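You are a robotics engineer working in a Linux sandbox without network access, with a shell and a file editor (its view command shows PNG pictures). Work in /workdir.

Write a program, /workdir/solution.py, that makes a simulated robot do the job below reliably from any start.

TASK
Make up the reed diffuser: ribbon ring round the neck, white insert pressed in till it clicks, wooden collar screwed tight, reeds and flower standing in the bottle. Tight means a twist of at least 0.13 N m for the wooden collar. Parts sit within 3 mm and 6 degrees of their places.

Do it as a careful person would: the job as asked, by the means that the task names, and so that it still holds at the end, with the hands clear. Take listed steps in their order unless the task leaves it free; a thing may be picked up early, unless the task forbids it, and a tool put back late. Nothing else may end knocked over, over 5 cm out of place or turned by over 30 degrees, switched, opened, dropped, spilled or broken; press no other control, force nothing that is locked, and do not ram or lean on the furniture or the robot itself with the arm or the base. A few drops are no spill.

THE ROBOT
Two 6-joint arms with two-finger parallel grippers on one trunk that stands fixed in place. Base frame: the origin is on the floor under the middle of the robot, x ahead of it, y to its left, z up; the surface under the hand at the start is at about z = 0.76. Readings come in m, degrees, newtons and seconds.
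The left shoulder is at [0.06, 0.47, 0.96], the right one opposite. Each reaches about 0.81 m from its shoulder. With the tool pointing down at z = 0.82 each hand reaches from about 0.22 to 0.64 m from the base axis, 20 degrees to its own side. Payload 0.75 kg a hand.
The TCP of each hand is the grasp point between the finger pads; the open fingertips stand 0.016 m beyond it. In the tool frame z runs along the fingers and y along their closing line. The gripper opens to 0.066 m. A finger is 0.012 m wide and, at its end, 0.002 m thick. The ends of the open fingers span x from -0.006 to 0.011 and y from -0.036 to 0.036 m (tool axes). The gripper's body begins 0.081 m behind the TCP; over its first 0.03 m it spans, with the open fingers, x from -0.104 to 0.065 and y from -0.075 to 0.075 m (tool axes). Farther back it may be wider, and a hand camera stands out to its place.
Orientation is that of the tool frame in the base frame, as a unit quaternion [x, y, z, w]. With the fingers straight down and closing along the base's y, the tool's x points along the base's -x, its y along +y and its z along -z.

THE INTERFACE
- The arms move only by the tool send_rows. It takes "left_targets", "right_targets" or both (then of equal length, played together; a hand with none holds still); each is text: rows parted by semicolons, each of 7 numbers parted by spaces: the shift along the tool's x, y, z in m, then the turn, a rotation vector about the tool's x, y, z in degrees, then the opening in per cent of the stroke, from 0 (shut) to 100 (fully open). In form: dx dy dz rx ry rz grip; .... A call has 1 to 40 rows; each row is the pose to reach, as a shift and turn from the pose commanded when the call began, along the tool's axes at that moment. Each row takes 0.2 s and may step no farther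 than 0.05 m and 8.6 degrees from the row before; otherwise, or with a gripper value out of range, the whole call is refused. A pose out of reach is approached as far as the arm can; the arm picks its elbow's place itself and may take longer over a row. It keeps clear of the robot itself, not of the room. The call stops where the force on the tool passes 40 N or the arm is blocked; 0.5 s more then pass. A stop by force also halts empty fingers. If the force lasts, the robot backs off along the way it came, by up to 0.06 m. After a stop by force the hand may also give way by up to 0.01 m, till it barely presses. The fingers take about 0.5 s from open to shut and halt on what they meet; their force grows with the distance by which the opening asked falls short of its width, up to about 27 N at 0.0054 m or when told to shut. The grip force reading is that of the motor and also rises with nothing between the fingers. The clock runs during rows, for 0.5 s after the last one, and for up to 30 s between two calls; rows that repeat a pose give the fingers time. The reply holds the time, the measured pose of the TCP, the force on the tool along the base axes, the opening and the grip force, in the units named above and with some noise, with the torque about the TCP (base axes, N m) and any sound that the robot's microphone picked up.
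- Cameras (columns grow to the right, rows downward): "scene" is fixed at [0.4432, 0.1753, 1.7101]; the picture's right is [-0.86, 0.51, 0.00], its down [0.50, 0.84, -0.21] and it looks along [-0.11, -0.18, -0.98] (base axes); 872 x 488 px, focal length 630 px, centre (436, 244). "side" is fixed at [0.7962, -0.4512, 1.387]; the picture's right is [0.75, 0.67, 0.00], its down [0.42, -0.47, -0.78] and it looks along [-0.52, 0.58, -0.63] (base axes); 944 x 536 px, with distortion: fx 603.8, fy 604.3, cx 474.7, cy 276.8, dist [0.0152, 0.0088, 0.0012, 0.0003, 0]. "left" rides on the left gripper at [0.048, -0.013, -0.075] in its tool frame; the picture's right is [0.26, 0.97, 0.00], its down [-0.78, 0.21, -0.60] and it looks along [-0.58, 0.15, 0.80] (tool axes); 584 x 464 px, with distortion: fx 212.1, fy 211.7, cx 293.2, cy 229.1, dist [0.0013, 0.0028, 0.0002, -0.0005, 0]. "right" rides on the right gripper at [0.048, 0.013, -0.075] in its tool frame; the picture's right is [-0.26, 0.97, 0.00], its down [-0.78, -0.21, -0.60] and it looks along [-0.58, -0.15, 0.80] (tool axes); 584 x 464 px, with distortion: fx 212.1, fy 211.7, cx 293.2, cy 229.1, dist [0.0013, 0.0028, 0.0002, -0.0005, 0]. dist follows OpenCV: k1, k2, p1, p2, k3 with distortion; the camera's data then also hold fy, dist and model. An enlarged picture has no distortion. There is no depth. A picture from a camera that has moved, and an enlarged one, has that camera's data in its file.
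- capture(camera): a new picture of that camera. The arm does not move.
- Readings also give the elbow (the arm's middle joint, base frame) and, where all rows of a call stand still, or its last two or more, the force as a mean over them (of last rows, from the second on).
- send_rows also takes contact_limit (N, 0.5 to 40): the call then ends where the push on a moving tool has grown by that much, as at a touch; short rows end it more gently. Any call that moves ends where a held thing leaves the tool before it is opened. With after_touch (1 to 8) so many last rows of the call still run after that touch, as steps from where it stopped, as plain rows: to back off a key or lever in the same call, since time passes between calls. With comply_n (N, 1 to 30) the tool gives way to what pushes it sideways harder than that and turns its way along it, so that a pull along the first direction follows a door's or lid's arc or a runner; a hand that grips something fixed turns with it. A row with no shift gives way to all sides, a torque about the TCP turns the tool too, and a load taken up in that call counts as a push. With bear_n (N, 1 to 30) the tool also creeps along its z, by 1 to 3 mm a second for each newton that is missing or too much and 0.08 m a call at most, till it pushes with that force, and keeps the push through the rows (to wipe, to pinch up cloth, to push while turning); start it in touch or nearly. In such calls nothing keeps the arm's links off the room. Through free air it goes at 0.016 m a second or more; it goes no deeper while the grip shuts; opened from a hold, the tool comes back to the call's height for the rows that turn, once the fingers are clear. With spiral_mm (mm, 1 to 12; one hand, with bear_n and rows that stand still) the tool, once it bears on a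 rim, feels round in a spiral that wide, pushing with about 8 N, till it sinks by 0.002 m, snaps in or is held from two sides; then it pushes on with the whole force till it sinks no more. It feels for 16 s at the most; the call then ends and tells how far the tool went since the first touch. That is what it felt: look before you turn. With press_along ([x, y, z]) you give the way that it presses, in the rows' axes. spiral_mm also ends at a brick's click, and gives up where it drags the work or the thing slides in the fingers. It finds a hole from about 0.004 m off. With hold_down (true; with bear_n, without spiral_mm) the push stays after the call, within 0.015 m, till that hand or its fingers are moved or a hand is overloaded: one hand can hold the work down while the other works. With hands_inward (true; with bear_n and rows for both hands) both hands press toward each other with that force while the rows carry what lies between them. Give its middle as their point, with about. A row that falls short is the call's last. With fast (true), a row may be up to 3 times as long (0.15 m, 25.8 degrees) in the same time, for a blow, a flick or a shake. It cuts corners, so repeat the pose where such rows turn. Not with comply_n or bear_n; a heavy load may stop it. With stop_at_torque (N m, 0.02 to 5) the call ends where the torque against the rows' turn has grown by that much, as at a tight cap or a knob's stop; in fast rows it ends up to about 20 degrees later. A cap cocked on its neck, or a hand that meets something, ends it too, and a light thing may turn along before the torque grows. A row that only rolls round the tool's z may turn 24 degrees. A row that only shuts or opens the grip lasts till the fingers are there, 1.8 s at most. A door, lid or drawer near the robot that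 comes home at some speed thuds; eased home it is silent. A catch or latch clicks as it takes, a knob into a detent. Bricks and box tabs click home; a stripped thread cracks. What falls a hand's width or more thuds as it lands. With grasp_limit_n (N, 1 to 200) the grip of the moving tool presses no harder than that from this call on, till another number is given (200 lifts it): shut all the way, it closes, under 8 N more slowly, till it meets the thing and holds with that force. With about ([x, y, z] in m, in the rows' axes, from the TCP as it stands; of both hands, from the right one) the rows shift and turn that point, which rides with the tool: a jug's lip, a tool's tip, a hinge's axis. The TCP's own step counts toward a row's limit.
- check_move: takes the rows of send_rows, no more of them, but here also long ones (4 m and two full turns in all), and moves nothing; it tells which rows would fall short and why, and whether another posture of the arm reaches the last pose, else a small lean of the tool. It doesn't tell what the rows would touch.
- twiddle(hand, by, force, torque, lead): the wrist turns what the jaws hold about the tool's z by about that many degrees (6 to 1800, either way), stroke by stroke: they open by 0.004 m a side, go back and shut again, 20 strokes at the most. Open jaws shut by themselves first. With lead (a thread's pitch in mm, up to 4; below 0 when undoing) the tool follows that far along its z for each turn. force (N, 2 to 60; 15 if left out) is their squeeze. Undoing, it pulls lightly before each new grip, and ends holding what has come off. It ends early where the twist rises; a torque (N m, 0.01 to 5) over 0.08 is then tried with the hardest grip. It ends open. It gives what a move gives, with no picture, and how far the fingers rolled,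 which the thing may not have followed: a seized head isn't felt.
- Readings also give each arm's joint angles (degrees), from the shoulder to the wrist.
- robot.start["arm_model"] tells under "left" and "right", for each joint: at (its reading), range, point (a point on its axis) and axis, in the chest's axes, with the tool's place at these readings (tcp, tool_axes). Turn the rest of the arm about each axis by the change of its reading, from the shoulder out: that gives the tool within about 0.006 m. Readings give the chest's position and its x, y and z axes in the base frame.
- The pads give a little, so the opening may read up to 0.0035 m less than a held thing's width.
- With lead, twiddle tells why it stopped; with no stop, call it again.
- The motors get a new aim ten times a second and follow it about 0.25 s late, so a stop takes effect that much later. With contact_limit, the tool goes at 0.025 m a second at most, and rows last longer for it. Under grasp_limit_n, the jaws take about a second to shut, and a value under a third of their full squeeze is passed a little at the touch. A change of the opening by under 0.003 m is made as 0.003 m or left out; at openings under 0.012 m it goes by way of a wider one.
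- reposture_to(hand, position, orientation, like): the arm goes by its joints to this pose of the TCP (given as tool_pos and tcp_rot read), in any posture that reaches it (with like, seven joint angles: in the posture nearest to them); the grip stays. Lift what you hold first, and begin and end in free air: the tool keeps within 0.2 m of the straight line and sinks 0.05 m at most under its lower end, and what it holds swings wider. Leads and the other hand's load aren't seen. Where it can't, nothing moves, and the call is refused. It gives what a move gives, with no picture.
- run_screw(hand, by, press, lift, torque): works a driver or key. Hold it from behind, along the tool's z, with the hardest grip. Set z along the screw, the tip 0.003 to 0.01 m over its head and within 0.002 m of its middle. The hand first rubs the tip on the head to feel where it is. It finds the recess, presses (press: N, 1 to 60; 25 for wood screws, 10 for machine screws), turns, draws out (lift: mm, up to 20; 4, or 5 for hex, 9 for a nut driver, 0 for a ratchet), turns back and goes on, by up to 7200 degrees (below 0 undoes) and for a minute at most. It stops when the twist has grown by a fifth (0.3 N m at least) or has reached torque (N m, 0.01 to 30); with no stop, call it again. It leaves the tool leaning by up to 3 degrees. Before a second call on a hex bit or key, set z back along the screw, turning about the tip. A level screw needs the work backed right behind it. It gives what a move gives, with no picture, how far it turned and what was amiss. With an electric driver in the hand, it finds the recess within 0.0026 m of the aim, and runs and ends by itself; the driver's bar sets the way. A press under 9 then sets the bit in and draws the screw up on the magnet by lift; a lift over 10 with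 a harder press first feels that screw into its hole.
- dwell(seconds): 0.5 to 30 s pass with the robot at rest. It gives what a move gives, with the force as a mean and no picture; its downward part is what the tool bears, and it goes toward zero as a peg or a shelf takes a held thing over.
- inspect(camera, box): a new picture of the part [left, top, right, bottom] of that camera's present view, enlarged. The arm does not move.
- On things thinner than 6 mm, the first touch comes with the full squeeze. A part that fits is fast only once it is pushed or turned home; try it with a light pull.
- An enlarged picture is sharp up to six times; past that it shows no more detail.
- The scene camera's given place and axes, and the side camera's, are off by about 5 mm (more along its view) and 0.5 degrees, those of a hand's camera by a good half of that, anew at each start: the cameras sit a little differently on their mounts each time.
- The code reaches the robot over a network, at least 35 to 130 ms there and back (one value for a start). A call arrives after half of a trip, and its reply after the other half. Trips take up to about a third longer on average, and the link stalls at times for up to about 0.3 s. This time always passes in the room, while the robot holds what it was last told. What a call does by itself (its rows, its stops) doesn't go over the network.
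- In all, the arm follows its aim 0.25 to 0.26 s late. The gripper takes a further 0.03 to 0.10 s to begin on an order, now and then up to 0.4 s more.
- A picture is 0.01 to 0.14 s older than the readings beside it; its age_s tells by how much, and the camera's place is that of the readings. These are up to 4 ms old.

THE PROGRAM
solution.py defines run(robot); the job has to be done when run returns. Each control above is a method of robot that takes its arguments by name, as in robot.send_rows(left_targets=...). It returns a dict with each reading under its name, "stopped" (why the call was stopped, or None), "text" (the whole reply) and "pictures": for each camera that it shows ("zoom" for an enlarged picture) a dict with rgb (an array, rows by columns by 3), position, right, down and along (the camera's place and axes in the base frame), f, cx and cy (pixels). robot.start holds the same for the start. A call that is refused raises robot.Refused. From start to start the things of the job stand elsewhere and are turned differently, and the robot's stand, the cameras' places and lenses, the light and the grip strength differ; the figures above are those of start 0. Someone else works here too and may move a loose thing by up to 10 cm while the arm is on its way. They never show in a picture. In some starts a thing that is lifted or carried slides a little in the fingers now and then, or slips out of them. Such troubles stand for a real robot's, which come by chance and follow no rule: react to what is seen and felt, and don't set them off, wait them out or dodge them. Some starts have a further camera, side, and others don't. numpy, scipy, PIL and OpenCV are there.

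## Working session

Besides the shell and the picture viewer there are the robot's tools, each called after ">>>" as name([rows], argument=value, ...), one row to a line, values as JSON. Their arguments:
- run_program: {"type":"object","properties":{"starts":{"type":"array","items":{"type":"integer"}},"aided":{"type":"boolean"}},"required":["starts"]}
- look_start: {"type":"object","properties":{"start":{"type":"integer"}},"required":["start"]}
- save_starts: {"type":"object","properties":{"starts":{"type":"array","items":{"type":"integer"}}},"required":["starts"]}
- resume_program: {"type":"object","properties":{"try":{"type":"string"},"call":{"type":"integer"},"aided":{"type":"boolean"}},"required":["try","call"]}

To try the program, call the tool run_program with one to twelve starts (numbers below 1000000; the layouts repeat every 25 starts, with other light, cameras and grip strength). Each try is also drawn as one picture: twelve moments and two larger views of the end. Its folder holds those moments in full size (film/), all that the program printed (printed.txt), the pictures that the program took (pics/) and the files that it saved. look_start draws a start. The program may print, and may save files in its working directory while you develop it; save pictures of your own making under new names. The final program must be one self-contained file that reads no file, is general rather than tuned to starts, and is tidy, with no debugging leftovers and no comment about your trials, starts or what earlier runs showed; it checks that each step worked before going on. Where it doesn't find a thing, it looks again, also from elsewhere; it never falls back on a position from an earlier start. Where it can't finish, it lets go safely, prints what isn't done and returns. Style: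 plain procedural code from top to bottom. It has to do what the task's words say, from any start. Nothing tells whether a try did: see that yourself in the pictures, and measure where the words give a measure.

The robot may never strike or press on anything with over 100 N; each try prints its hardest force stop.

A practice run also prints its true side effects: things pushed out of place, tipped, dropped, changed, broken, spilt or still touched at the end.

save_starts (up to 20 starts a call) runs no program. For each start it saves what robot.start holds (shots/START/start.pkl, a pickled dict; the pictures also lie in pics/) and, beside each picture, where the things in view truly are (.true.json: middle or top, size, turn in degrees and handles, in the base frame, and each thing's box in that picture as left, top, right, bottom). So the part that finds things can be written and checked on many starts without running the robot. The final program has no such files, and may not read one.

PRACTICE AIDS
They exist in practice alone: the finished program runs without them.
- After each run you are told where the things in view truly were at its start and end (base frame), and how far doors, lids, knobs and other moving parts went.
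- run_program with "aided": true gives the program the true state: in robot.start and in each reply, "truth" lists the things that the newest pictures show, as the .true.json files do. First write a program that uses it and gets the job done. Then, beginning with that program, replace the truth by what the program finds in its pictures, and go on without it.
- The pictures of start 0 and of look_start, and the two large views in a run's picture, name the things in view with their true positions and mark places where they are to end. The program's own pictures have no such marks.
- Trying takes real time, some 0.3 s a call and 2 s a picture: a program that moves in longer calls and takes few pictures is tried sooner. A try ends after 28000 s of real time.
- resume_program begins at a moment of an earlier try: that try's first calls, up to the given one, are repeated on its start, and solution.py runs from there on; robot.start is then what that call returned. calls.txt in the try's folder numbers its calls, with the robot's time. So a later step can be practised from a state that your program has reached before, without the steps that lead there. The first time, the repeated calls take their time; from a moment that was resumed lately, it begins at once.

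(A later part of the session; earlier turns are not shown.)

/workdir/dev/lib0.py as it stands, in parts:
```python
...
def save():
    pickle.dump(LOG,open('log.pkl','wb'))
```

>>> run_program(starts=[71,73,101,102,104,105,106,107,108,110,111,112])

```text
start 71: the program ran to its end; ended at 1028 s after 865 calls; force stops 0; side effects: none; picture: runs/087_start71/film.png
truly, at the start (base frame, m): diffuser bottle middle [0.413, -0.155, 0.819], turned 150.0 degrees; ribbon ring middle [0.481, 0.021, 0.764], turned -65.0 degrees; reed middle [0.341, 0.033, 0.859], turned -94.0 degrees; reed middle [0.336, -0.042, 0.859], turned -94.0 degrees; reed middle [0.392, 0.03, 0.859], turned -94.0 degrees; wood flower middle [0.417, 0.096, 0.771], turned 168.0 degrees; neck insert middle [0.366, 0.138, 0.766], turned 11.0 degrees; wooden collar middle [0.259, 0.024, 0.772], turned 166.0 degrees; reed block middle [0.364, -0.006, 0.777], turned -94.0 degrees; 35 dollar hang tag middle [0.345, 0.337, 0.76], turned 180.0 degrees; fern gift bow middle [0.653, 0.241, 0.986], turned -88.0 degrees; 25 dollar hang tag middle [0.288, 0.337, 0.76], turned 177.0 degrees; 50 dollar hang tag middle [0.402, 0.337, 0.76], turned -177.0 degrees; fern gift bag front handle middle [0.671, 0.245, 1.003], turned -88.0 degrees; clear cap middle [0.7, 0.209, 0.934], turned -85.0 degrees; packed bath pouf middle [0.646, 0.267, 0.815], turned -86.0 degrees
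truly, at the end (base frame, m): diffuser bottle middle [0.467, -0.075, 0.819], turned 150.0 degrees; ribbon ring middle [0.468, -0.078, 0.856], turned 2.0 degrees; reed middle [0.467, -0.079, 0.866], turned -150.0 degrees; reed middle [0.471, -0.076, 0.866], turned -105.0 degrees; reed middle [0.463, -0.078, 0.866], turned -175.0 degrees; wood flower middle [0.468, -0.076, 0.888], turned -150.0 degrees; neck insert middle [0.467, -0.075, 0.874], turned 151.0 degrees; wooden collar middle [0.467, -0.075, 0.875], turned 63.0 degrees; 35 dollar hang tag middle [0.345, 0.337, 0.76], turned 180.0 degrees; 25 dollar hang tag middle [0.288, 0.337, 0.76], turned 177.0 degrees; 50 dollar hang tag middle [0.402, 0.337, 0.76], turned -177.0 degrees; fern gift bow middle [0.653, 0.241, 0.986], turned -88.0 degrees; fern gift bag front handle middle [0.671, 0.245, 1.003], turned -88.0 degrees; tape backing middle [0.574, -0.386, 0.76], its own corners [[0.61, -0.366, 0.76], [0.536, -0.37, 0.76], [0.538, -0.406, 0.76], [0.613, -0.402, 0.76]], 100% lying open
The diffuser is made up.

start 73: the program ran to its end; ended at 966 s after 768 calls; force stops 0; side effects: none; picture: runs/087_start73/film.png
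truly, at the start (base frame, m): diffuser bottle middle [0.352, 0.031, 0.819], turned 89.0 degrees; ribbon ring middle [0.357, -0.247, 0.764], turned -74.0 degrees; reed middle [0.33, -0.068, 0.859], turned -83.0 degrees; reed middle [0.339, -0.143, 0.859], turned -83.0 degrees; reed middle [0.381, -0.062, 0.859], turned -83.0 degrees; wood flower middle [0.479, -0.094, 0.771], turned 47.0 degrees; neck insert middle [0.496, 0.067, 0.766], turned 9.0 degrees; wooden collar middle [0.45, -0.219, 0.772], turned -23.0 degrees; reed block middle [0.36, -0.102, 0.777], turned -83.0 degrees; 25 dollar hang tag middle [0.338, 0.187, 0.76], turned 177.0 degrees; 35 dollar hang tag middle [0.395, 0.187, 0.76], turned 180.0 degrees; 50 dollar hang tag middle [0.452, 0.187, 0.76], turned -177.0 degrees; fern gift bow middle [0.703, 0.091, 0.986], turned -88.0 degrees; fern gift bag front handle middle [0.721, 0.095, 1.003], turned -88.0 degrees; packed bath pouf middle [0.696, 0.117, 0.815], turned -86.0 degrees; bottle cap middle [0.744, 0.133, 0.914], turned -83.0 degrees
truly, at the end (base frame, m): diffuser bottle middle [0.351, 0.027, 0.819], turned 83.0 degrees; ribbon ring middle [0.353, 0.024, 0.856], turned 46.0 degrees; reed middle [0.354, 0.03, 0.867], turned -54.0 degrees; reed middle [0.347, 0.029, 0.866], turned 117.0 degrees; reed middle [0.354, 0.024, 0.866], turned -151.0 degrees; wood flower middle [0.35, 0.027, 0.89], turned 74.0 degrees; neck insert middle [0.351, 0.027, 0.874], turned -4.0 degrees; wooden collar middle [0.351, 0.027, 0.875], turned -6.0 degrees
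The diffuser is made up.

start 101: the program ran to its end; ended at 1008 s after 849 calls; force stops 0; side effects: none; picture: runs/087_start101/film.png
truly, at the start (base frame, m): diffuser bottle middle [0.372, -0.045, 0.819], turned 15.0 degrees; ribbon ring middle [0.529, -0.132, 0.764], turned 61.0 degrees; reed middle [0.447, 0.021, 0.859], turned -94.0 degrees; reed middle [0.442, -0.054, 0.859], turned -94.0 degrees; reed middle [0.499, 0.017, 0.859], turned -94.0 degrees; wood flower middle [0.514, 0.122, 0.771], turned 81.0 degrees; neck insert middle [0.408, -0.12, 0.766], turned 84.0 degrees; wooden collar middle [0.395, 0.261, 0.772], turned 155.0 degrees; reed block middle [0.471, -0.018, 0.777], turned -94.0 degrees; 25 dollar hang tag middle [0.384, 0.31, 0.76], turned 174.0 degrees; 35 dollar hang tag middle [0.445, 0.337, 0.76], turned 180.0 degrees; 50 dollar hang tag middle [0.502, 0.337, 0.76], turned -177.0 degrees; fern gift bow middle [0.753, 0.241, 0.986], turned -88.0 degrees
truly, at the end (base frame, m): diffuser bottle middle [0.367, -0.045, 0.819], turned 11.0 degrees; ribbon ring middle [0.369, -0.043, 0.856], turned 143.0 degrees; reed middle [0.372, -0.046, 0.866], turned -163.0 degrees; reed middle [0.368, -0.042, 0.866], turned -18.0 degrees; reed middle [0.367, -0.046, 0.866], turned -63.0 degrees; wood flower middle [0.363, -0.049, 0.889], turned 80.0 degrees; neck insert middle [0.367, -0.045, 0.874], turned 50.0 degrees; wooden collar middle [0.367, -0.045, 0.875], turned 134.0 degrees; 25 dollar hang tag middle [0.384, 0.31, 0.76], turned 174.0 degrees; 35 dollar hang tag middle [0.445, 0.337, 0.76], turned 180.0 degrees; 50 dollar hang tag middle [0.502, 0.337, 0.76], turned -177.0 degrees
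Trouble: the insert doesn't go into the bore.
Trouble: the flower isn't where it was.
The diffuser is made up.

start 102: the program ran to its end; ended at 966 s after 804 calls; force stops 0; side effects: none; picture: runs/087_start102/film.png
truly, at the start (base frame, m): diffuser bottle middle [0.442, 0.08, 0.819], turned 37.0 degrees; ribbon ring middle [0.345, 0.209, 0.764], turned -168.0 degrees; reed middle [0.308, 0.047, 0.859], turned -89.0 degrees; reed middle [0.31, -0.028, 0.859], turned -89.0 degrees; reed middle [0.36, 0.049, 0.859], turned -89.0 degrees; wood flower middle [0.446, 0.246, 0.771], turned -168.0 degrees; neck insert middle [0.391, -0.13, 0.766], turned 104.0 degrees; wooden collar middle [0.249, 0.109, 0.772], turned 96.0 degrees; reed block middle [0.335, 0.01, 0.777], turned -89.0 degrees; fern gift bow middle [0.603, 0.291, 0.986], turned -88.0 degrees; fern gift bag front handle middle [0.621, 0.295, 1.003], turned -88.0 degrees; clear cap middle [0.65, 0.259, 0.934], turned -86.0 degrees; 35 dollar hang tag middle [0.392, 0.348, 0.76], turned 175.0 degrees; fern gift bag back handle middle [0.667, 0.3, 1.009], turned -90.0 degrees; 50 dollar hang tag middle [0.449, 0.343, 0.76], turned 178.0 degrees; bottle cap middle [0.644, 0.333, 0.914], turned -83.0 degrees
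truly, at the end (base frame, m): diffuser bottle middle [0.442, 0.084, 0.819], turned 37.0 degrees; ribbon ring middle [0.44, 0.087, 0.856], turned -152.0 degrees; reed middle [0.444, 0.08, 0.866], turned -165.0 degrees; reed middle [0.447, 0.084, 0.866], turned 177.0 degrees; reed middle [0.443, 0.087, 0.866], turned -112.0 degrees; wood flower middle [0.439, 0.079, 0.889], turned 136.0 degrees; neck insert middle [0.442, 0.084, 0.874], turned -18.0 degrees; wooden collar middle [0.442, 0.084, 0.875], turned -123.0 degrees; fern gift bow middle [0.603, 0.291, 0.986], turned -88.0 degrees; 25 dollar hang tag middle [0.238, 0.387, 0.76], turned 177.0 degrees; fern gift bag front handle middle [0.621, 0.295, 1.003], turned -88.0 degrees; 35 dollar hang tag middle [0.392, 0.348, 0.76], turned 175.0 degrees; fern gift bag back handle middle [0.667, 0.3, 1.009], turned -90.0 degrees; 50 dollar hang tag middle [0.45, 0.344, 0.76], turned 178.0 degrees; bottle cap middle [0.644, 0.333, 0.914], turned -83.0 degrees; tape backing middle [0.524, -0.336, 0.76], its own corners [[0.56, -0.316, 0.76], [0.486, -0.32, 0.76], [0.488, -0.356, 0.76], [0.563, -0.352, 0.76]], 100% lying open
The diffuser is made up.

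start 104: the program ran to its end; ended at 876 s after 724 calls; force stops 0; side effects: none; picture: runs/087_start104/film.png
truly, at the start (base frame, m): diffuser bottle middle [0.489, 0.086, 0.819], turned -109.0 degrees; ribbon ring middle [0.327, 0.234, 0.764], turned 123.0 degrees; reed middle [0.443, -0.045, 0.859], turned -70.0 degrees; reed middle [0.468, -0.116, 0.859], turned -70.0 degrees; reed middle [0.492, -0.028, 0.859], turned -70.0 degrees; wood flower middle [0.346, 0.141, 0.771], turned -101.0 degrees; neck insert middle [0.348, -0.01, 0.766], turned -133.0 degrees; wooden collar middle [0.359, -0.124, 0.772], turned 9.0 degrees; 35 dollar hang tag middle [0.345, 0.337, 0.76], turned 180.0 degrees; 25 dollar hang tag middle [0.288, 0.337, 0.76], turned 177.0 degrees; 50 dollar hang tag middle [0.402, 0.337, 0.76], turned -177.0 degrees; reed block middle [0.48, -0.072, 0.777], turned -70.0 degrees; fern gift bow middle [0.653, 0.241, 0.986], turned -88.0 degrees; fern gift bag front handle middle [0.671, 0.245, 1.003], turned -88.0 degrees; clear cap middle [0.7, 0.209, 0.934], turned -85.0 degrees; packed bath pouf middle [0.646, 0.267, 0.815], turned -86.0 degrees
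truly, at the end (base frame, m): diffuser bottle middle [0.48, 0.085, 0.819], turned -111.0 degrees; ribbon ring middle [0.478, 0.088, 0.856], turned -149.0 degrees; reed middle [0.481, 0.088, 0.866], turned 27.0 degrees; reed middle [0.484, 0.085, 0.866], turned -138.0 degrees; reed middle [0.482, 0.081, 0.866], turned -106.0 degrees; wood flower middle [0.481, 0.08, 0.888], turned 126.0 degrees; neck insert middle [0.48, 0.085, 0.874], turned -118.0 degrees; wooden collar middle [0.48, 0.085, 0.875], turned -38.0 degrees; 35 dollar hang tag middle [0.345, 0.337, 0.76], turned 180.0 degrees; 25 dollar hang tag middle [0.288, 0.337, 0.76], turned 177.0 degrees; 50 dollar hang tag middle [0.402, 0.337, 0.76], turned -177.0 degrees; fern gift bow middle [0.653, 0.241, 0.986], turned -88.0 degrees; fern gift bag front handle middle [0.671, 0.245, 1.003], turned -88.0 degrees; tape backing middle [0.574, -0.386, 0.76], its own corners [[0.61, -0.366, 0.76], [0.536, -0.37, 0.76], [0.538, -0.406, 0.76], [0.613, -0.402, 0.76]], 100% lying open
The diffuser is made up.

start 105: the program ran to its end; ended at 936 s after 776 calls; force stops 0; side effects: none; picture: runs/087_start105/film.png
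truly, at the start (base frame, m): diffuser bottle middle [0.392, 0.064, 0.819], turned -24.0 degrees; ribbon ring middle [0.448, -0.183, 0.764], turned -112.0 degrees; reed middle [0.3, -0.128, 0.859], turned -81.0 degrees; reed middle [0.311, -0.202, 0.859], turned -81.0 degrees; reed middle [0.351, -0.12, 0.859], turned -81.0 degrees; wood flower middle [0.269, 0.028, 0.768], turned 151.0 degrees; neck insert middle [0.461, -0.086, 0.766], turned 145.0 degrees; wooden collar middle [0.438, 0.139, 0.772], turned -162.0 degrees; reed block middle [0.331, -0.161, 0.777], turned -81.0 degrees; 35 dollar hang tag middle [0.345, 0.237, 0.76], turned 180.0 degrees; 25 dollar hang tag middle [0.288, 0.237, 0.76], turned 177.0 degrees; 50 dollar hang tag middle [0.403, 0.237, 0.76], turned -177.0 degrees; fern gift bow middle [0.653, 0.141, 0.986], turned -88.0 degrees; fern gift bag front handle middle [0.671, 0.145, 1.003], turned -88.0 degrees; clear cap middle [0.7, 0.109, 0.934], turned -86.0 degrees; packed bath pouf middle [0.646, 0.167, 0.815], turned -86.0 degrees
truly, at the end (base frame, m): diffuser bottle middle [0.392, 0.067, 0.819], turned -24.0 degrees; ribbon ring middle [0.394, 0.069, 0.856], turned 149.0 degrees; reed middle [0.396, 0.064, 0.866], turned 8.0 degrees; reed middle [0.395, 0.069, 0.866], turned 97.0 degrees; reed middle [0.393, 0.062, 0.867], turned 149.0 degrees; wood flower middle [0.385, 0.065, 0.888], turned 154.0 degrees; neck insert middle [0.392, 0.067, 0.874], turned 54.0 degrees; wooden collar middle [0.392, 0.067, 0.875], turned -176.0 degrees; tape backing middle [0.574, -0.486, 0.76], its own corners [[0.61, -0.466, 0.76], [0.536, -0.47, 0.76], [0.538, -0.506, 0.76], [0.613, -0.502, 0.76]], 100% lying open; 35 dollar hang tag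 middle [0.345, 0.237, 0.76], turned 180.0 degrees; 25 dollar hang tag middle [0.288, 0.237, 0.76], turned 177.0 degrees; 50 dollar hang tag middle [0.403, 0.237, 0.76], turned -177.0 degrees
The diffuser is made up.

start 106: the program ran to its end; ended at 1149 s after 921 calls; force stops 0; side effects: none; picture: runs/087_start106/film.png
truly, at the start (base frame, m): diffuser bottle middle [0.383, 0.117, 0.819], turned -62.0 degrees; ribbon ring middle [0.44, 0.237, 0.764], turned -108.0 degrees; reed middle [0.432, -0.006, 0.859], turned -118.0 degrees; reed middle [0.397, -0.072, 0.859], turned -118.0 degrees; reed middle [0.478, -0.03, 0.859], turned -118.0 degrees; wood flower middle [0.448, 0.022, 0.772], turned 77.0 degrees; neck insert middle [0.291, -0.083, 0.766], turned -175.0 degrees; wooden collar middle [0.348, 0.192, 0.772], turned 165.0 degrees; reed block middle [0.437, -0.051, 0.777], turned -118.0 degrees; 25 dollar hang tag middle [0.288, 0.337, 0.76], turned 177.0 degrees; 35 dollar hang tag middle [0.345, 0.337, 0.76], turned 180.0 degrees; fern gift bow middle [0.653, 0.241, 0.986], turned -88.0 degrees; 50 dollar hang tag middle [0.403, 0.337, 0.76], turned -177.0 degrees; tape backing middle [0.574, -0.386, 0.76], its own corners [[0.61, -0.366, 0.76], [0.536, -0.37, 0.76], [0.538, -0.406, 0.76], [0.613, -0.402, 0.76]], 100% lying open; tape roll middle [0.661, -0.28, 0.769], turned -90.0 degrees; fern gift bag front handle middle [0.671, 0.245, 1.003], turned -88.0 degrees
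truly, at the end (base frame, m): diffuser bottle middle [0.384, 0.12, 0.819], turned -62.0 degrees; ribbon ring middle [0.381, 0.121, 0.856], turned -127.0 degrees; reed middle [0.386, 0.124, 0.867], turned -138.0 degrees; reed middle [0.387, 0.12, 0.866], turned 146.0 degrees; reed middle [0.381, 0.121, 0.866], turned -115.0 degrees; wood flower middle [0.389, 0.116, 0.888], turned 103.0 degrees; neck insert middle [0.384, 0.12, 0.874], turned -149.0 degrees; wooden collar middle [0.384, 0.12, 0.875], turned -147.0 degrees; 35 dollar hang tag middle [0.345, 0.337, 0.76], turned 180.0 degrees; 25 dollar hang tag middle [0.288, 0.337, 0.76], turned 177.0 degrees; 50 dollar hang tag middle [0.403, 0.337, 0.76], turned -177.0 degrees; fern gift bow middle [0.653, 0.241, 0.986], turned -88.0 degrees; fern gift bag front handle middle [0.671, 0.245, 1.003], turned -88.0 degrees; tape backing middle [0.574, -0.386, 0.76], its own corners [[0.61, -0.366, 0.76], [0.536, -0.37, 0.76], [0.538, -0.406, 0.76], [0.613, -0.402, 0.76]], 100% lying open
Trouble: the insert doesn't go into the bore.
Trouble: the hand doesn't get down to the flower.
Trouble: the flower has jammed between the reeds.
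The diffuser is made up.

start 107: the program ran to its end; ended at 1001 s after 762 calls; force stops 0; side effects: none; picture: runs/087_start107/film.png
truly, at the start (base frame, m): diffuser bottle middle [0.44, -0.08, 0.819], turned -111.0 degrees; ribbon ring middle [0.294, 0.225, 0.765], turned 154.0 degrees; reed middle [0.285, -0.007, 0.859], turned -103.0 degrees; reed middle [0.268, -0.08, 0.859], turned -103.0 degrees; reed middle [0.336, -0.019, 0.859], turned -103.0 degrees; wood flower middle [0.51, -0.207, 0.771], turned -88.0 degrees; neck insert middle [0.274, 0.059, 0.766], turned 124.0 degrees; wooden collar middle [0.381, 0.054, 0.772], turned 3.0 degrees; fern gift bow middle [0.603, 0.191, 0.986], turned -88.0 degrees; reed block middle [0.302, -0.05, 0.777], turned -103.0 degrees; 50 dollar hang tag middle [0.352, 0.287, 0.76], turned -177.0 degrees; fern gift bag front handle middle [0.621, 0.195, 1.003], turned -88.0 degrees; 35 dollar hang tag middle [0.295, 0.287, 0.76], turned 180.0 degrees; 25 dollar hang tag middle [0.238, 0.287, 0.76], turned 177.0 degrees; clear cap middle [0.65, 0.159, 0.934], turned -85.0 degrees; fern gift bag back handle middle [0.667, 0.2, 1.009], turned -90.0 degrees
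truly, at the end (base frame, m): diffuser bottle middle [0.442, -0.082, 0.819], turned -110.0 degrees; ribbon ring middle [0.44, -0.085, 0.856], turned -42.0 degrees; reed middle [0.444, -0.085, 0.866], turned -42.0 degrees; reed middle [0.442, -0.077, 0.866], turned -49.0 degrees; reed middle [0.446, -0.08, 0.866], turned -33.0 degrees; wood flower middle [0.437, -0.077, 0.888], turned 100.0 degrees; neck insert middle [0.442, -0.082, 0.874], turned 117.0 degrees; wooden collar middle [0.442, -0.082, 0.875], turned -66.0 degrees; tape backing middle [0.524, -0.436, 0.76], its own corners [[0.56, -0.416, 0.76], [0.486, -0.42, 0.76], [0.488, -0.456, 0.76], [0.563, -0.452, 0.76]], 100% lying open; 50 dollar hang tag middle [0.352, 0.287, 0.76], turned -177.0 degrees; 35 dollar hang tag middle [0.295, 0.287, 0.76], turned 180.0 degrees; 25 dollar hang tag middle [0.238, 0.287, 0.76], turned 177.0 degrees; fern gift bow middle [0.603, 0.191, 0.986], turned -88.0 degrees; fern gift bag front handle middle [0.621, 0.195, 1.003], turned -88.0 degrees
Trouble: the collar isn't where it was.
The diffuser is made up.

start 108: the program ran to its end; ended at 1012 s after 783 calls; force stops 0; side effects: none; picture: runs/087_start108/film.png
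truly, at the start (base frame, m): diffuser bottle middle [0.285, 0.021, 0.819], turned -60.0 degrees; ribbon ring middle [0.331, 0.162, 0.764], turned 166.0 degrees; reed middle [0.297, -0.051, 0.859], turned -90.0 degrees; reed middle [0.298, -0.127, 0.859], turned -90.0 degrees; reed middle [0.349, -0.051, 0.859], turned -90.0 degrees; wood flower middle [0.298, -0.178, 0.772], turned -135.0 degrees; neck insert middle [0.429, -0.13, 0.766], turned 127.0 degrees; wooden collar middle [0.425, 0.057, 0.772], turned -139.0 degrees; reed block middle [0.323, -0.089, 0.777], turned -90.0 degrees; fern gift bow middle [0.603, 0.191, 0.986], turned -88.0 degrees; 35 dollar hang tag middle [0.295, 0.287, 0.76], turned 180.0 degrees; 25 dollar hang tag middle [0.238, 0.287, 0.76], turned 177.0 degrees; fern gift bag front handle middle [0.621, 0.195, 1.003], turned -88.0 degrees; 50 dollar hang tag middle [0.353, 0.287, 0.76], turned -177.0 degrees; clear cap middle [0.65, 0.159, 0.934], turned -86.0 degrees; fern gift bag back handle middle [0.667, 0.2, 1.009], turned -90.0 degrees
truly, at the end (base frame, m): diffuser bottle middle [0.285, 0.02, 0.819], turned -62.0 degrees; ribbon ring middle [0.283, 0.022, 0.856], turned -147.0 degrees; reed middle [0.287, 0.018, 0.866], turned -75.0 degrees; reed middle [0.285, 0.025, 0.866], turned 129.0 degrees; reed middle [0.289, 0.022, 0.866], turned 171.0 degrees; wood flower middle [0.282, 0.026, 0.888], turned -117.0 degrees; neck insert middle [0.285, 0.02, 0.874], turned 134.0 degrees; wooden collar middle [0.285, 0.02, 0.875], turned -152.0 degrees; 35 dollar hang tag middle [0.295, 0.287, 0.76], turned 180.0 degrees; 50 dollar hang tag middle [0.353, 0.287, 0.76], turned -177.0 degrees; tape backing middle [0.524, -0.436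, 0.76], its own corners [[0.56, -0.416, 0.76], [0.486, -0.42, 0.76], [0.488, -0.456, 0.76], [0.563, -0.452, 0.76]], 100% lying open; 25 dollar hang tag middle [0.238, 0.287, 0.76], turned 177.0 degrees; fern gift bow middle [0.603, 0.191, 0.986], turned -88.0 degrees; fern gift bag front handle middle [0.621, 0.195, 1.003], turned -88.0 degrees
Trouble: the reed has slipped in the fingers.
Trouble: the reed has slipped in the fingers.
Trouble: the reed has slipped in the fingers.
The diffuser is made up.

start 110: the program ran to its end; ended at 1019 s after 771 calls; force stops 0; side effects: none; picture: runs/087_start110/film.png
truly, at the start (base frame, m): diffuser bottle middle [0.481, -0.008, 0.819], turned -59.0 degrees; ribbon ring middle [0.343, -0.029, 0.764], turned 79.0 degrees; reed middle [0.415, -0.133, 0.859], turned -91.0 degrees; reed middle [0.415, -0.208, 0.859], turned -91.0 degrees; reed middle [0.467, -0.133, 0.859], turned -91.0 degrees; wood flower middle [0.579, -0.283, 0.772], turned 151.0 degrees; neck insert middle [0.282, -0.038, 0.766], turned -138.0 degrees; wooden collar middle [0.287, -0.136, 0.772], turned -133.0 degrees; 25 dollar hang tag middle [0.288, 0.137, 0.76], turned 177.0 degrees; 35 dollar hang tag middle [0.345, 0.137, 0.76], turned 180.0 degrees; 50 dollar hang tag middle [0.402, 0.137, 0.76], turned -177.0 degrees; reed block middle [0.441, -0.171, 0.777], turned -91.0 degrees; fern gift bow middle [0.653, 0.041, 0.986], turned -88.0 degrees; fern gift bag front handle middle [0.671, 0.045, 1.003], turned -88.0 degrees; fern gift bag back handle middle [0.717, 0.05, 1.009], turned -90.0 degrees; bottle cap middle [0.694, 0.083, 0.914], turned -83.0 degrees
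truly, at the end (base frame, m): diffuser bottle middle [0.443, -0.04, 0.819], turned -45.0 degrees; ribbon ring middle [0.442, -0.044, 0.856], turned -26.0 degrees; reed middle [0.442, -0.041, 0.866], turned -70.0 degrees; reed middle [0.443, -0.037, 0.867], turned 114.0 degrees; reed middle [0.447, -0.039, 0.866], turned 104.0 degrees; wood flower middle [0.45, -0.041, 0.888], turned 113.0 degrees; neck insert middle [0.443, -0.04, 0.874], turned -141.0 degrees; wooden collar middle [0.443, -0.04, 0.875], turned -143.0 degrees; tape backing middle [0.574, -0.586, 0.76], its own corners [[0.61, -0.566, 0.76], [0.536, -0.57, 0.76], [0.538, -0.606, 0.76], [0.613, -0.602, 0.76]], 100% lying open
Trouble: the flower has slipped in the fingers.
The diffuser is made up.

start 111: the program ran to its end; ended at 880 s after 733 calls; force stops 0; side effects: none; picture: runs/087_start111/film.png
truly, at the start (base frame, m): diffuser bottle middle [0.439, 0.058, 0.819], turned -175.0 degrees; ribbon ring middle [0.349, 0.101, 0.764], turned -93.0 degrees; reed middle [0.354, -0.026, 0.859], turned -76.0 degrees; reed middle [0.372, -0.098, 0.859], turned -76.0 degrees; reed middle [0.404, -0.013, 0.859], turned -76.0 degrees; wood flower middle [0.426, -0.216, 0.772], turned 118.0 degrees; neck insert middle [0.289, 0.054, 0.766], turned -56.0 degrees; wooden collar middle [0.467, 0.155, 0.772], turned -180.0 degrees; 25 dollar hang tag middle [0.288, 0.237, 0.76], turned 177.0 degrees; 35 dollar hang tag middle [0.345, 0.237, 0.76], turned 180.0 degrees; 50 dollar hang tag middle [0.402, 0.237, 0.76], turned -177.0 degrees; reed block middle [0.388, -0.056, 0.777], turned -76.0 degrees; fern gift bow middle [0.653, 0.141, 0.986], turned -88.0 degrees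; fern gift bag front handle middle [0.671, 0.145, 1.003], turned -88.0 degrees; fern gift bag back handle middle [0.717, 0.15, 1.009], turned -90.0 degrees; bottle cap middle [0.694, 0.184, 0.914], turned -83.0 degrees
truly, at the end (base frame, m): diffuser bottle middle [0.286, 0.165, 0.819], turned -151.0 degrees; ribbon ring middle [0.287, 0.164, 0.856], turned 59.0 degrees; reed middle [0.282, 0.168, 0.866], turned -54.0 degrees; reed middle [0.287, 0.169, 0.866], turned -7.0 degrees; reed middle [0.29, 0.165, 0.866], turned -122.0 degrees; wood flower middle [0.287, 0.164, 0.889], turned 127.0 degrees; neck insert middle [0.286, 0.165, 0.874], turned 27.0 degrees; wooden collar middle [0.286, 0.165, 0.875], turned 167.0 degrees; tape backing middle [0.574, -0.486, 0.76], its own corners [[0.61, -0.466, 0.76], [0.536, -0.47, 0.76], [0.538, -0.506, 0.76], [0.613, -0.502, 0.76]], 100% lying open; 35 dollar hang tag middle [0.345, 0.237, 0.76], turned 180.0 degrees; 25 dollar hang tag middle [0.288, 0.237, 0.76], turned 177.0 degrees; 50 dollar hang tag middle [0.402, 0.237, 0.76], turned -177.0 degrees
The diffuser is made up.

start 112: the program ran to its end; ended at 845 s after 702 calls; force stops 0; side effects: none; picture: runs/087_start112/film.png
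truly, at the start (base frame, m): diffuser bottle middle [0.358, 0.033, 0.819], turned -54.0 degrees; ribbon ring middle [0.425, -0.094, 0.764], turned -51.0 degrees; reed middle [0.284, -0.046, 0.859], turned -87.0 degrees; reed middle [0.289, -0.121, 0.859], turned -87.0 degrees; reed middle [0.336, -0.043, 0.859], turned -87.0 degrees; wood flower middle [0.335, -0.2, 0.771], turned -87.0 degrees; neck insert middle [0.432, 0.021, 0.766], turned -172.0 degrees; wooden collar middle [0.417, 0.13, 0.772], turned -68.0 degrees; fern gift bow middle [0.603, 0.191, 0.986], turned -88.0 degrees; fern gift bag front handle middle [0.621, 0.195, 1.003], turned -88.0 degrees; 50 dollar hang tag middle [0.353, 0.287, 0.76], turned -177.0 degrees; 35 dollar hang tag middle [0.295, 0.287, 0.76], turned 180.0 degrees; fern gift bag back handle middle [0.667, 0.2, 1.009], turned -90.0 degrees; bottle cap middle [0.644, 0.233, 0.914], turned -83.0 degrees; clear cap middle [0.65, 0.159, 0.934], turned -86.0 degrees; reed block middle [0.312, -0.082, 0.777], turned -87.0 degrees
truly, at the end (base frame, m): diffuser bottle middle [0.358, 0.031, 0.819], turned -52.0 degrees; ribbon ring middle [0.355, 0.029, 0.856], turned -65.0 degrees; reed middle [0.358, 0.034, 0.866], turned -63.0 degrees; reed middle [0.353, 0.031, 0.866], turned 157.0 degrees; reed middle [0.363, 0.029, 0.866], turned 80.0 degrees; wood flower middle [0.362, 0.028, 0.889], turned 42.0 degrees; neck insert middle [0.358, 0.031, 0.874], turned -73.0 degrees; wooden collar middle [0.358, 0.031, 0.875], turned -109.0 degrees; 50 dollar hang tag middle [0.353, 0.287, 0.76], turned -177.0 degrees; tape backing middle [0.524, -0.436, 0.76], its own corners [[0.56, -0.416, 0.76], [0.486, -0.42, 0.76], [0.488, -0.456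, 0.76], [0.563, -0.452, 0.76]], 100% lying open; 35 dollar hang tag middle [0.295, 0.287, 0.76], turned 180.0 degrees; 25 dollar hang tag middle [0.238, 0.287, 0.76], turned 177.0 degrees; fern gift bow middle [0.603, 0.191, 0.986], turned -88.0 degrees; fern gift bag front handle middle [0.621, 0.195, 1.003], turned -88.0 degrees
The diffuser is made up.
```

```bash
cd /workdir; cmp solution.py old/final_087.py && echo same; ls runs/087_start106 runs/087_start106/film; grep -n -i "dbg\|start [0-9]\|trial\|earlier run\|TODO\|open(\|pickle\|truth" solution.py | head; grep -n "#" solution.py | cut -c1-170 | head -70
```

```text
same
runs/087_start106:
calls.txt
film
film.png
pics
printed.txt
solution.py

runs/087_start106/film:
00_0s.png
01_50s.png
02_95s.png
03_144s.png
04_222s.png
05_320s.png
06_439s.png
07_606s.png
08_747s.png
09_895s.png
10_1025s.png
11_1149s.png
18:# Round parts as stacks of cylinders (radius, bottom, top), and the radii of their holes.
35:# ---------------------------------------------------------------- geometry
84:# ---------------------------------------------------------------- pictures
86:# Colour channels, on pictures scaled so that the cloth is (1, 1, 1).
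158:# ---------------------------------------------------------------- finding things roughly
227:# ---------------------------------------------------------------- fitting outlines
416:# ---------------------------------------------------------------- finding sticks
418:# A stick's frame has its origin at the tip that goes into the bottle, and its z along the stick.
420:# Mixes of log colours in which a stick stands out: browner than its background, or else darker or lighter.
510:# ---------------------------------------------------------------- the arms
514:# The joint ranges in use keep the elbow and the wrist away from their straight positions.
517:# An arm's errors, by their usual size: joint offsets, lean and shift of its foot, shift and turn of its camera.
617:# ---------------------------------------------------------------- moving
854:# ---------------------------------------------------------------- keeping clear
856:# Everything is modelled as beads: rows of x, y, z and radius.
880:# A finger's sections along the tool's z: z, least and most x, thickness.
1020:# ---------------------------------------------------------------- looking, and calibrating by what is seen
1364:# ---------------------------------------------------------------- taking and setting down the round parts
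1366:# How each part is held: its width, the grip force, the height on it where the pads' middle line
1367:# crosses its axis, and the height of the fingers' lowest corner.
1372:# From place to place on the table, the ring may also be carried by its wall.
1375:# The tool's leans and rolls for taking a part, from the best to the worst.
1685:    look_at_part(cell, arm, "bottle", 0.015, must_show=False)  # From above, the part may hide most of the glass.
1808:    # A lowered hand creeps toward its shoulder, so it aims a little beyond the neck.
1824:# ---------------------------------------------------------------- the insert
1826:# The plug has 0.2 mm of play in the bore, less than the arm can aim. Tilted, its low edge goes in first and finds the wall.
1956:# ---------------------------------------------------------------- the collar
1959:# Side grasps on the bottle's body, with the camera on top: the tool's lean, and the height of the grasp.
2128:    shift_joints(cell, arm, 0.7 * RAISE)  # Too little to lift the hand, but it keeps it from sinking.
2139:# ---------------------------------------------------------------- the reeds and the flower
2141:# Heights of a stick's tip over the standing sticks, over the hole and in it, and of the fingers when they let go.
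2143:# How far from its tip a stick is held, from the best to the worst: for the bottle, and just to move it.
2145:# The tool's leans and rolls against a stick, from the best to the worst.
2430:    # The hole is freest on the side from which the standing reeds lean away.
2493:# ---------------------------------------------------------------- the job
```

View /workdir/runs/087_start106/film.png

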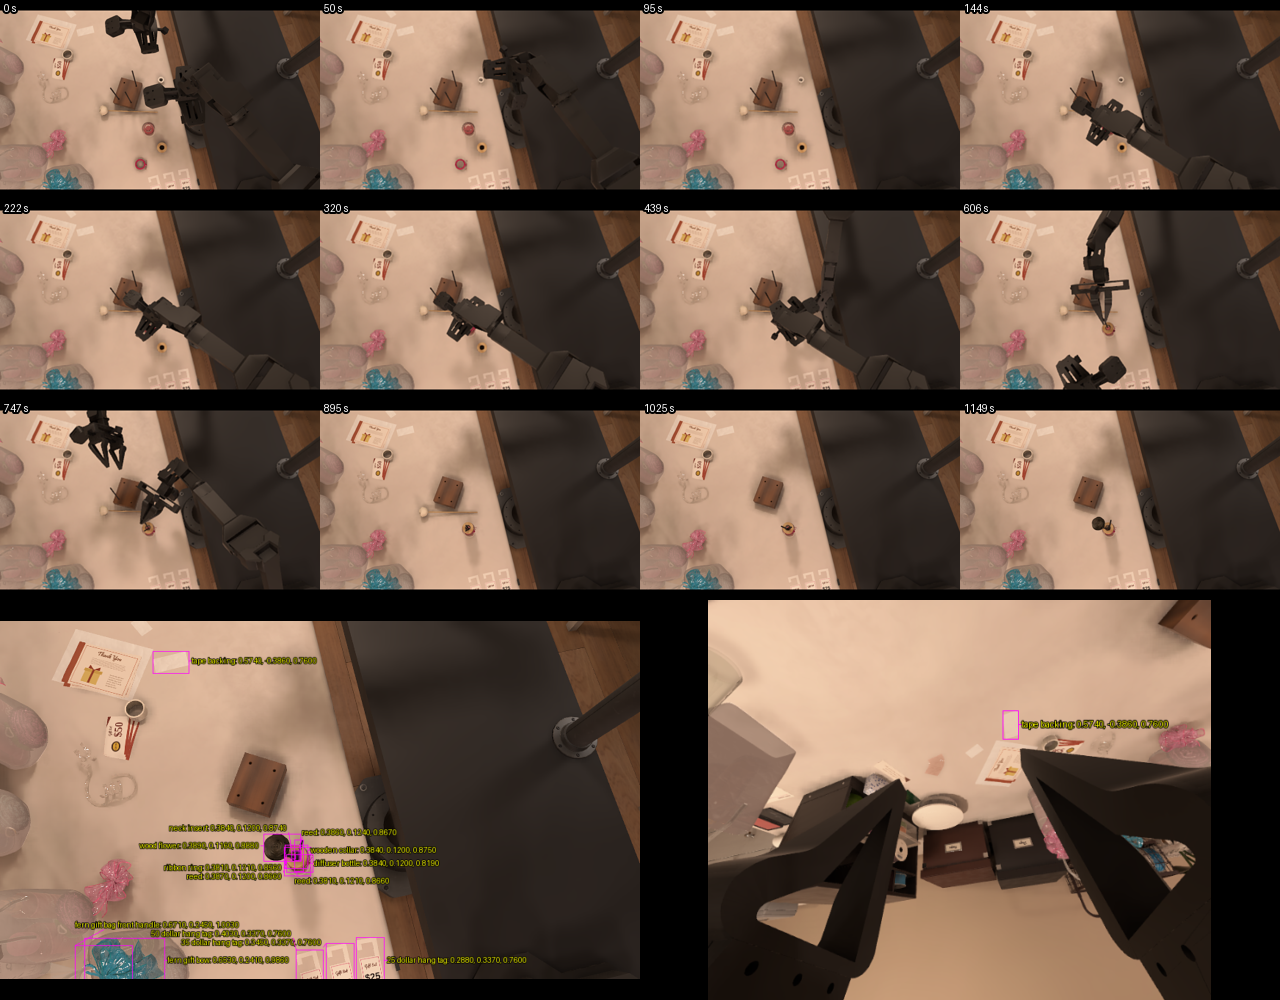

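```bash
cd /workdir; python - <<'E'
from PIL import Image, ImageDraw
import glob
S=[71,73,101,102,104,105,106,107,108,110,111,112]
W,H=436,244
m=Image.new('RGB',(W*3,H*4))
for k,s in enumerate(S):
    im=Image.open(sorted(glob.glob(f'runs/087_start{s}/film/*.png'))[-1]).convert('RGB').resize((W,H))
    ImageDraw.Draw(im).text((4,4),str(s),fill=(255,255,0)); m.paste(im,(k%3*W,k//3*H))
m.save('v/ends087.png')
E
```

```text
(no output)
```

View /workdir/v/ends087.png

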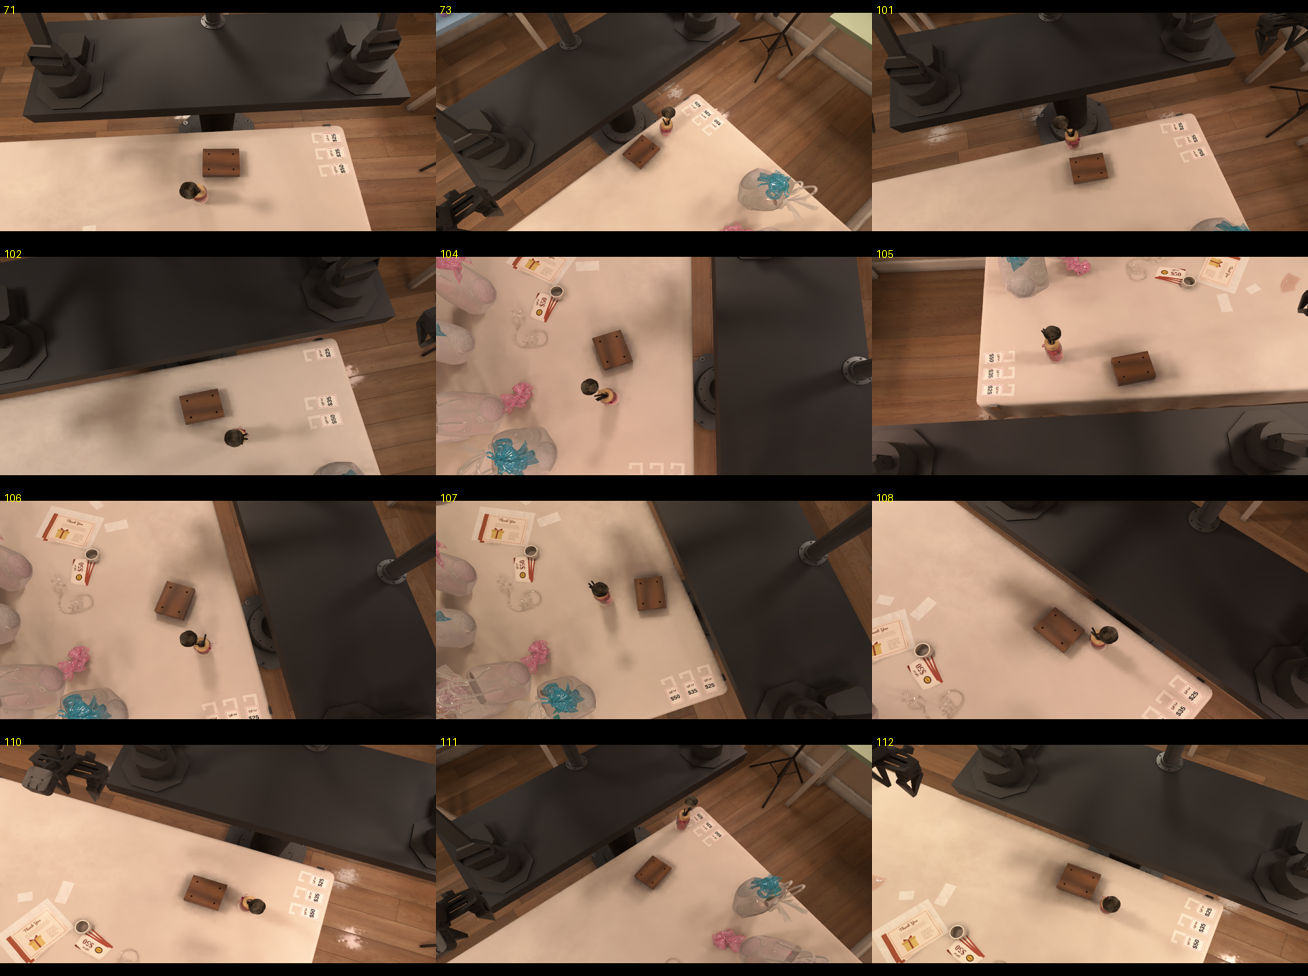

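View /workdir/runs/087_start108/film.png

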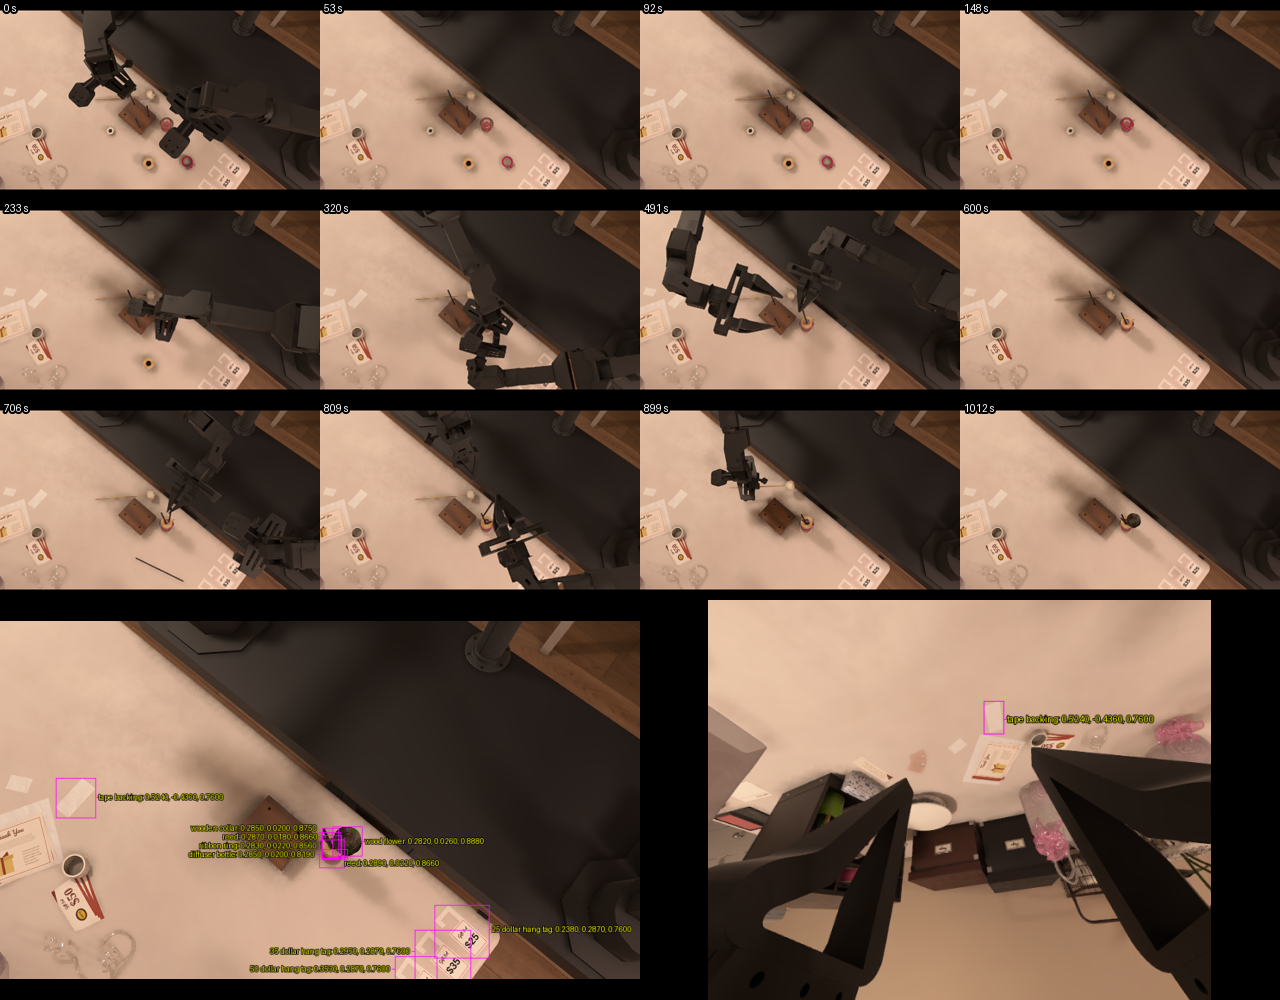

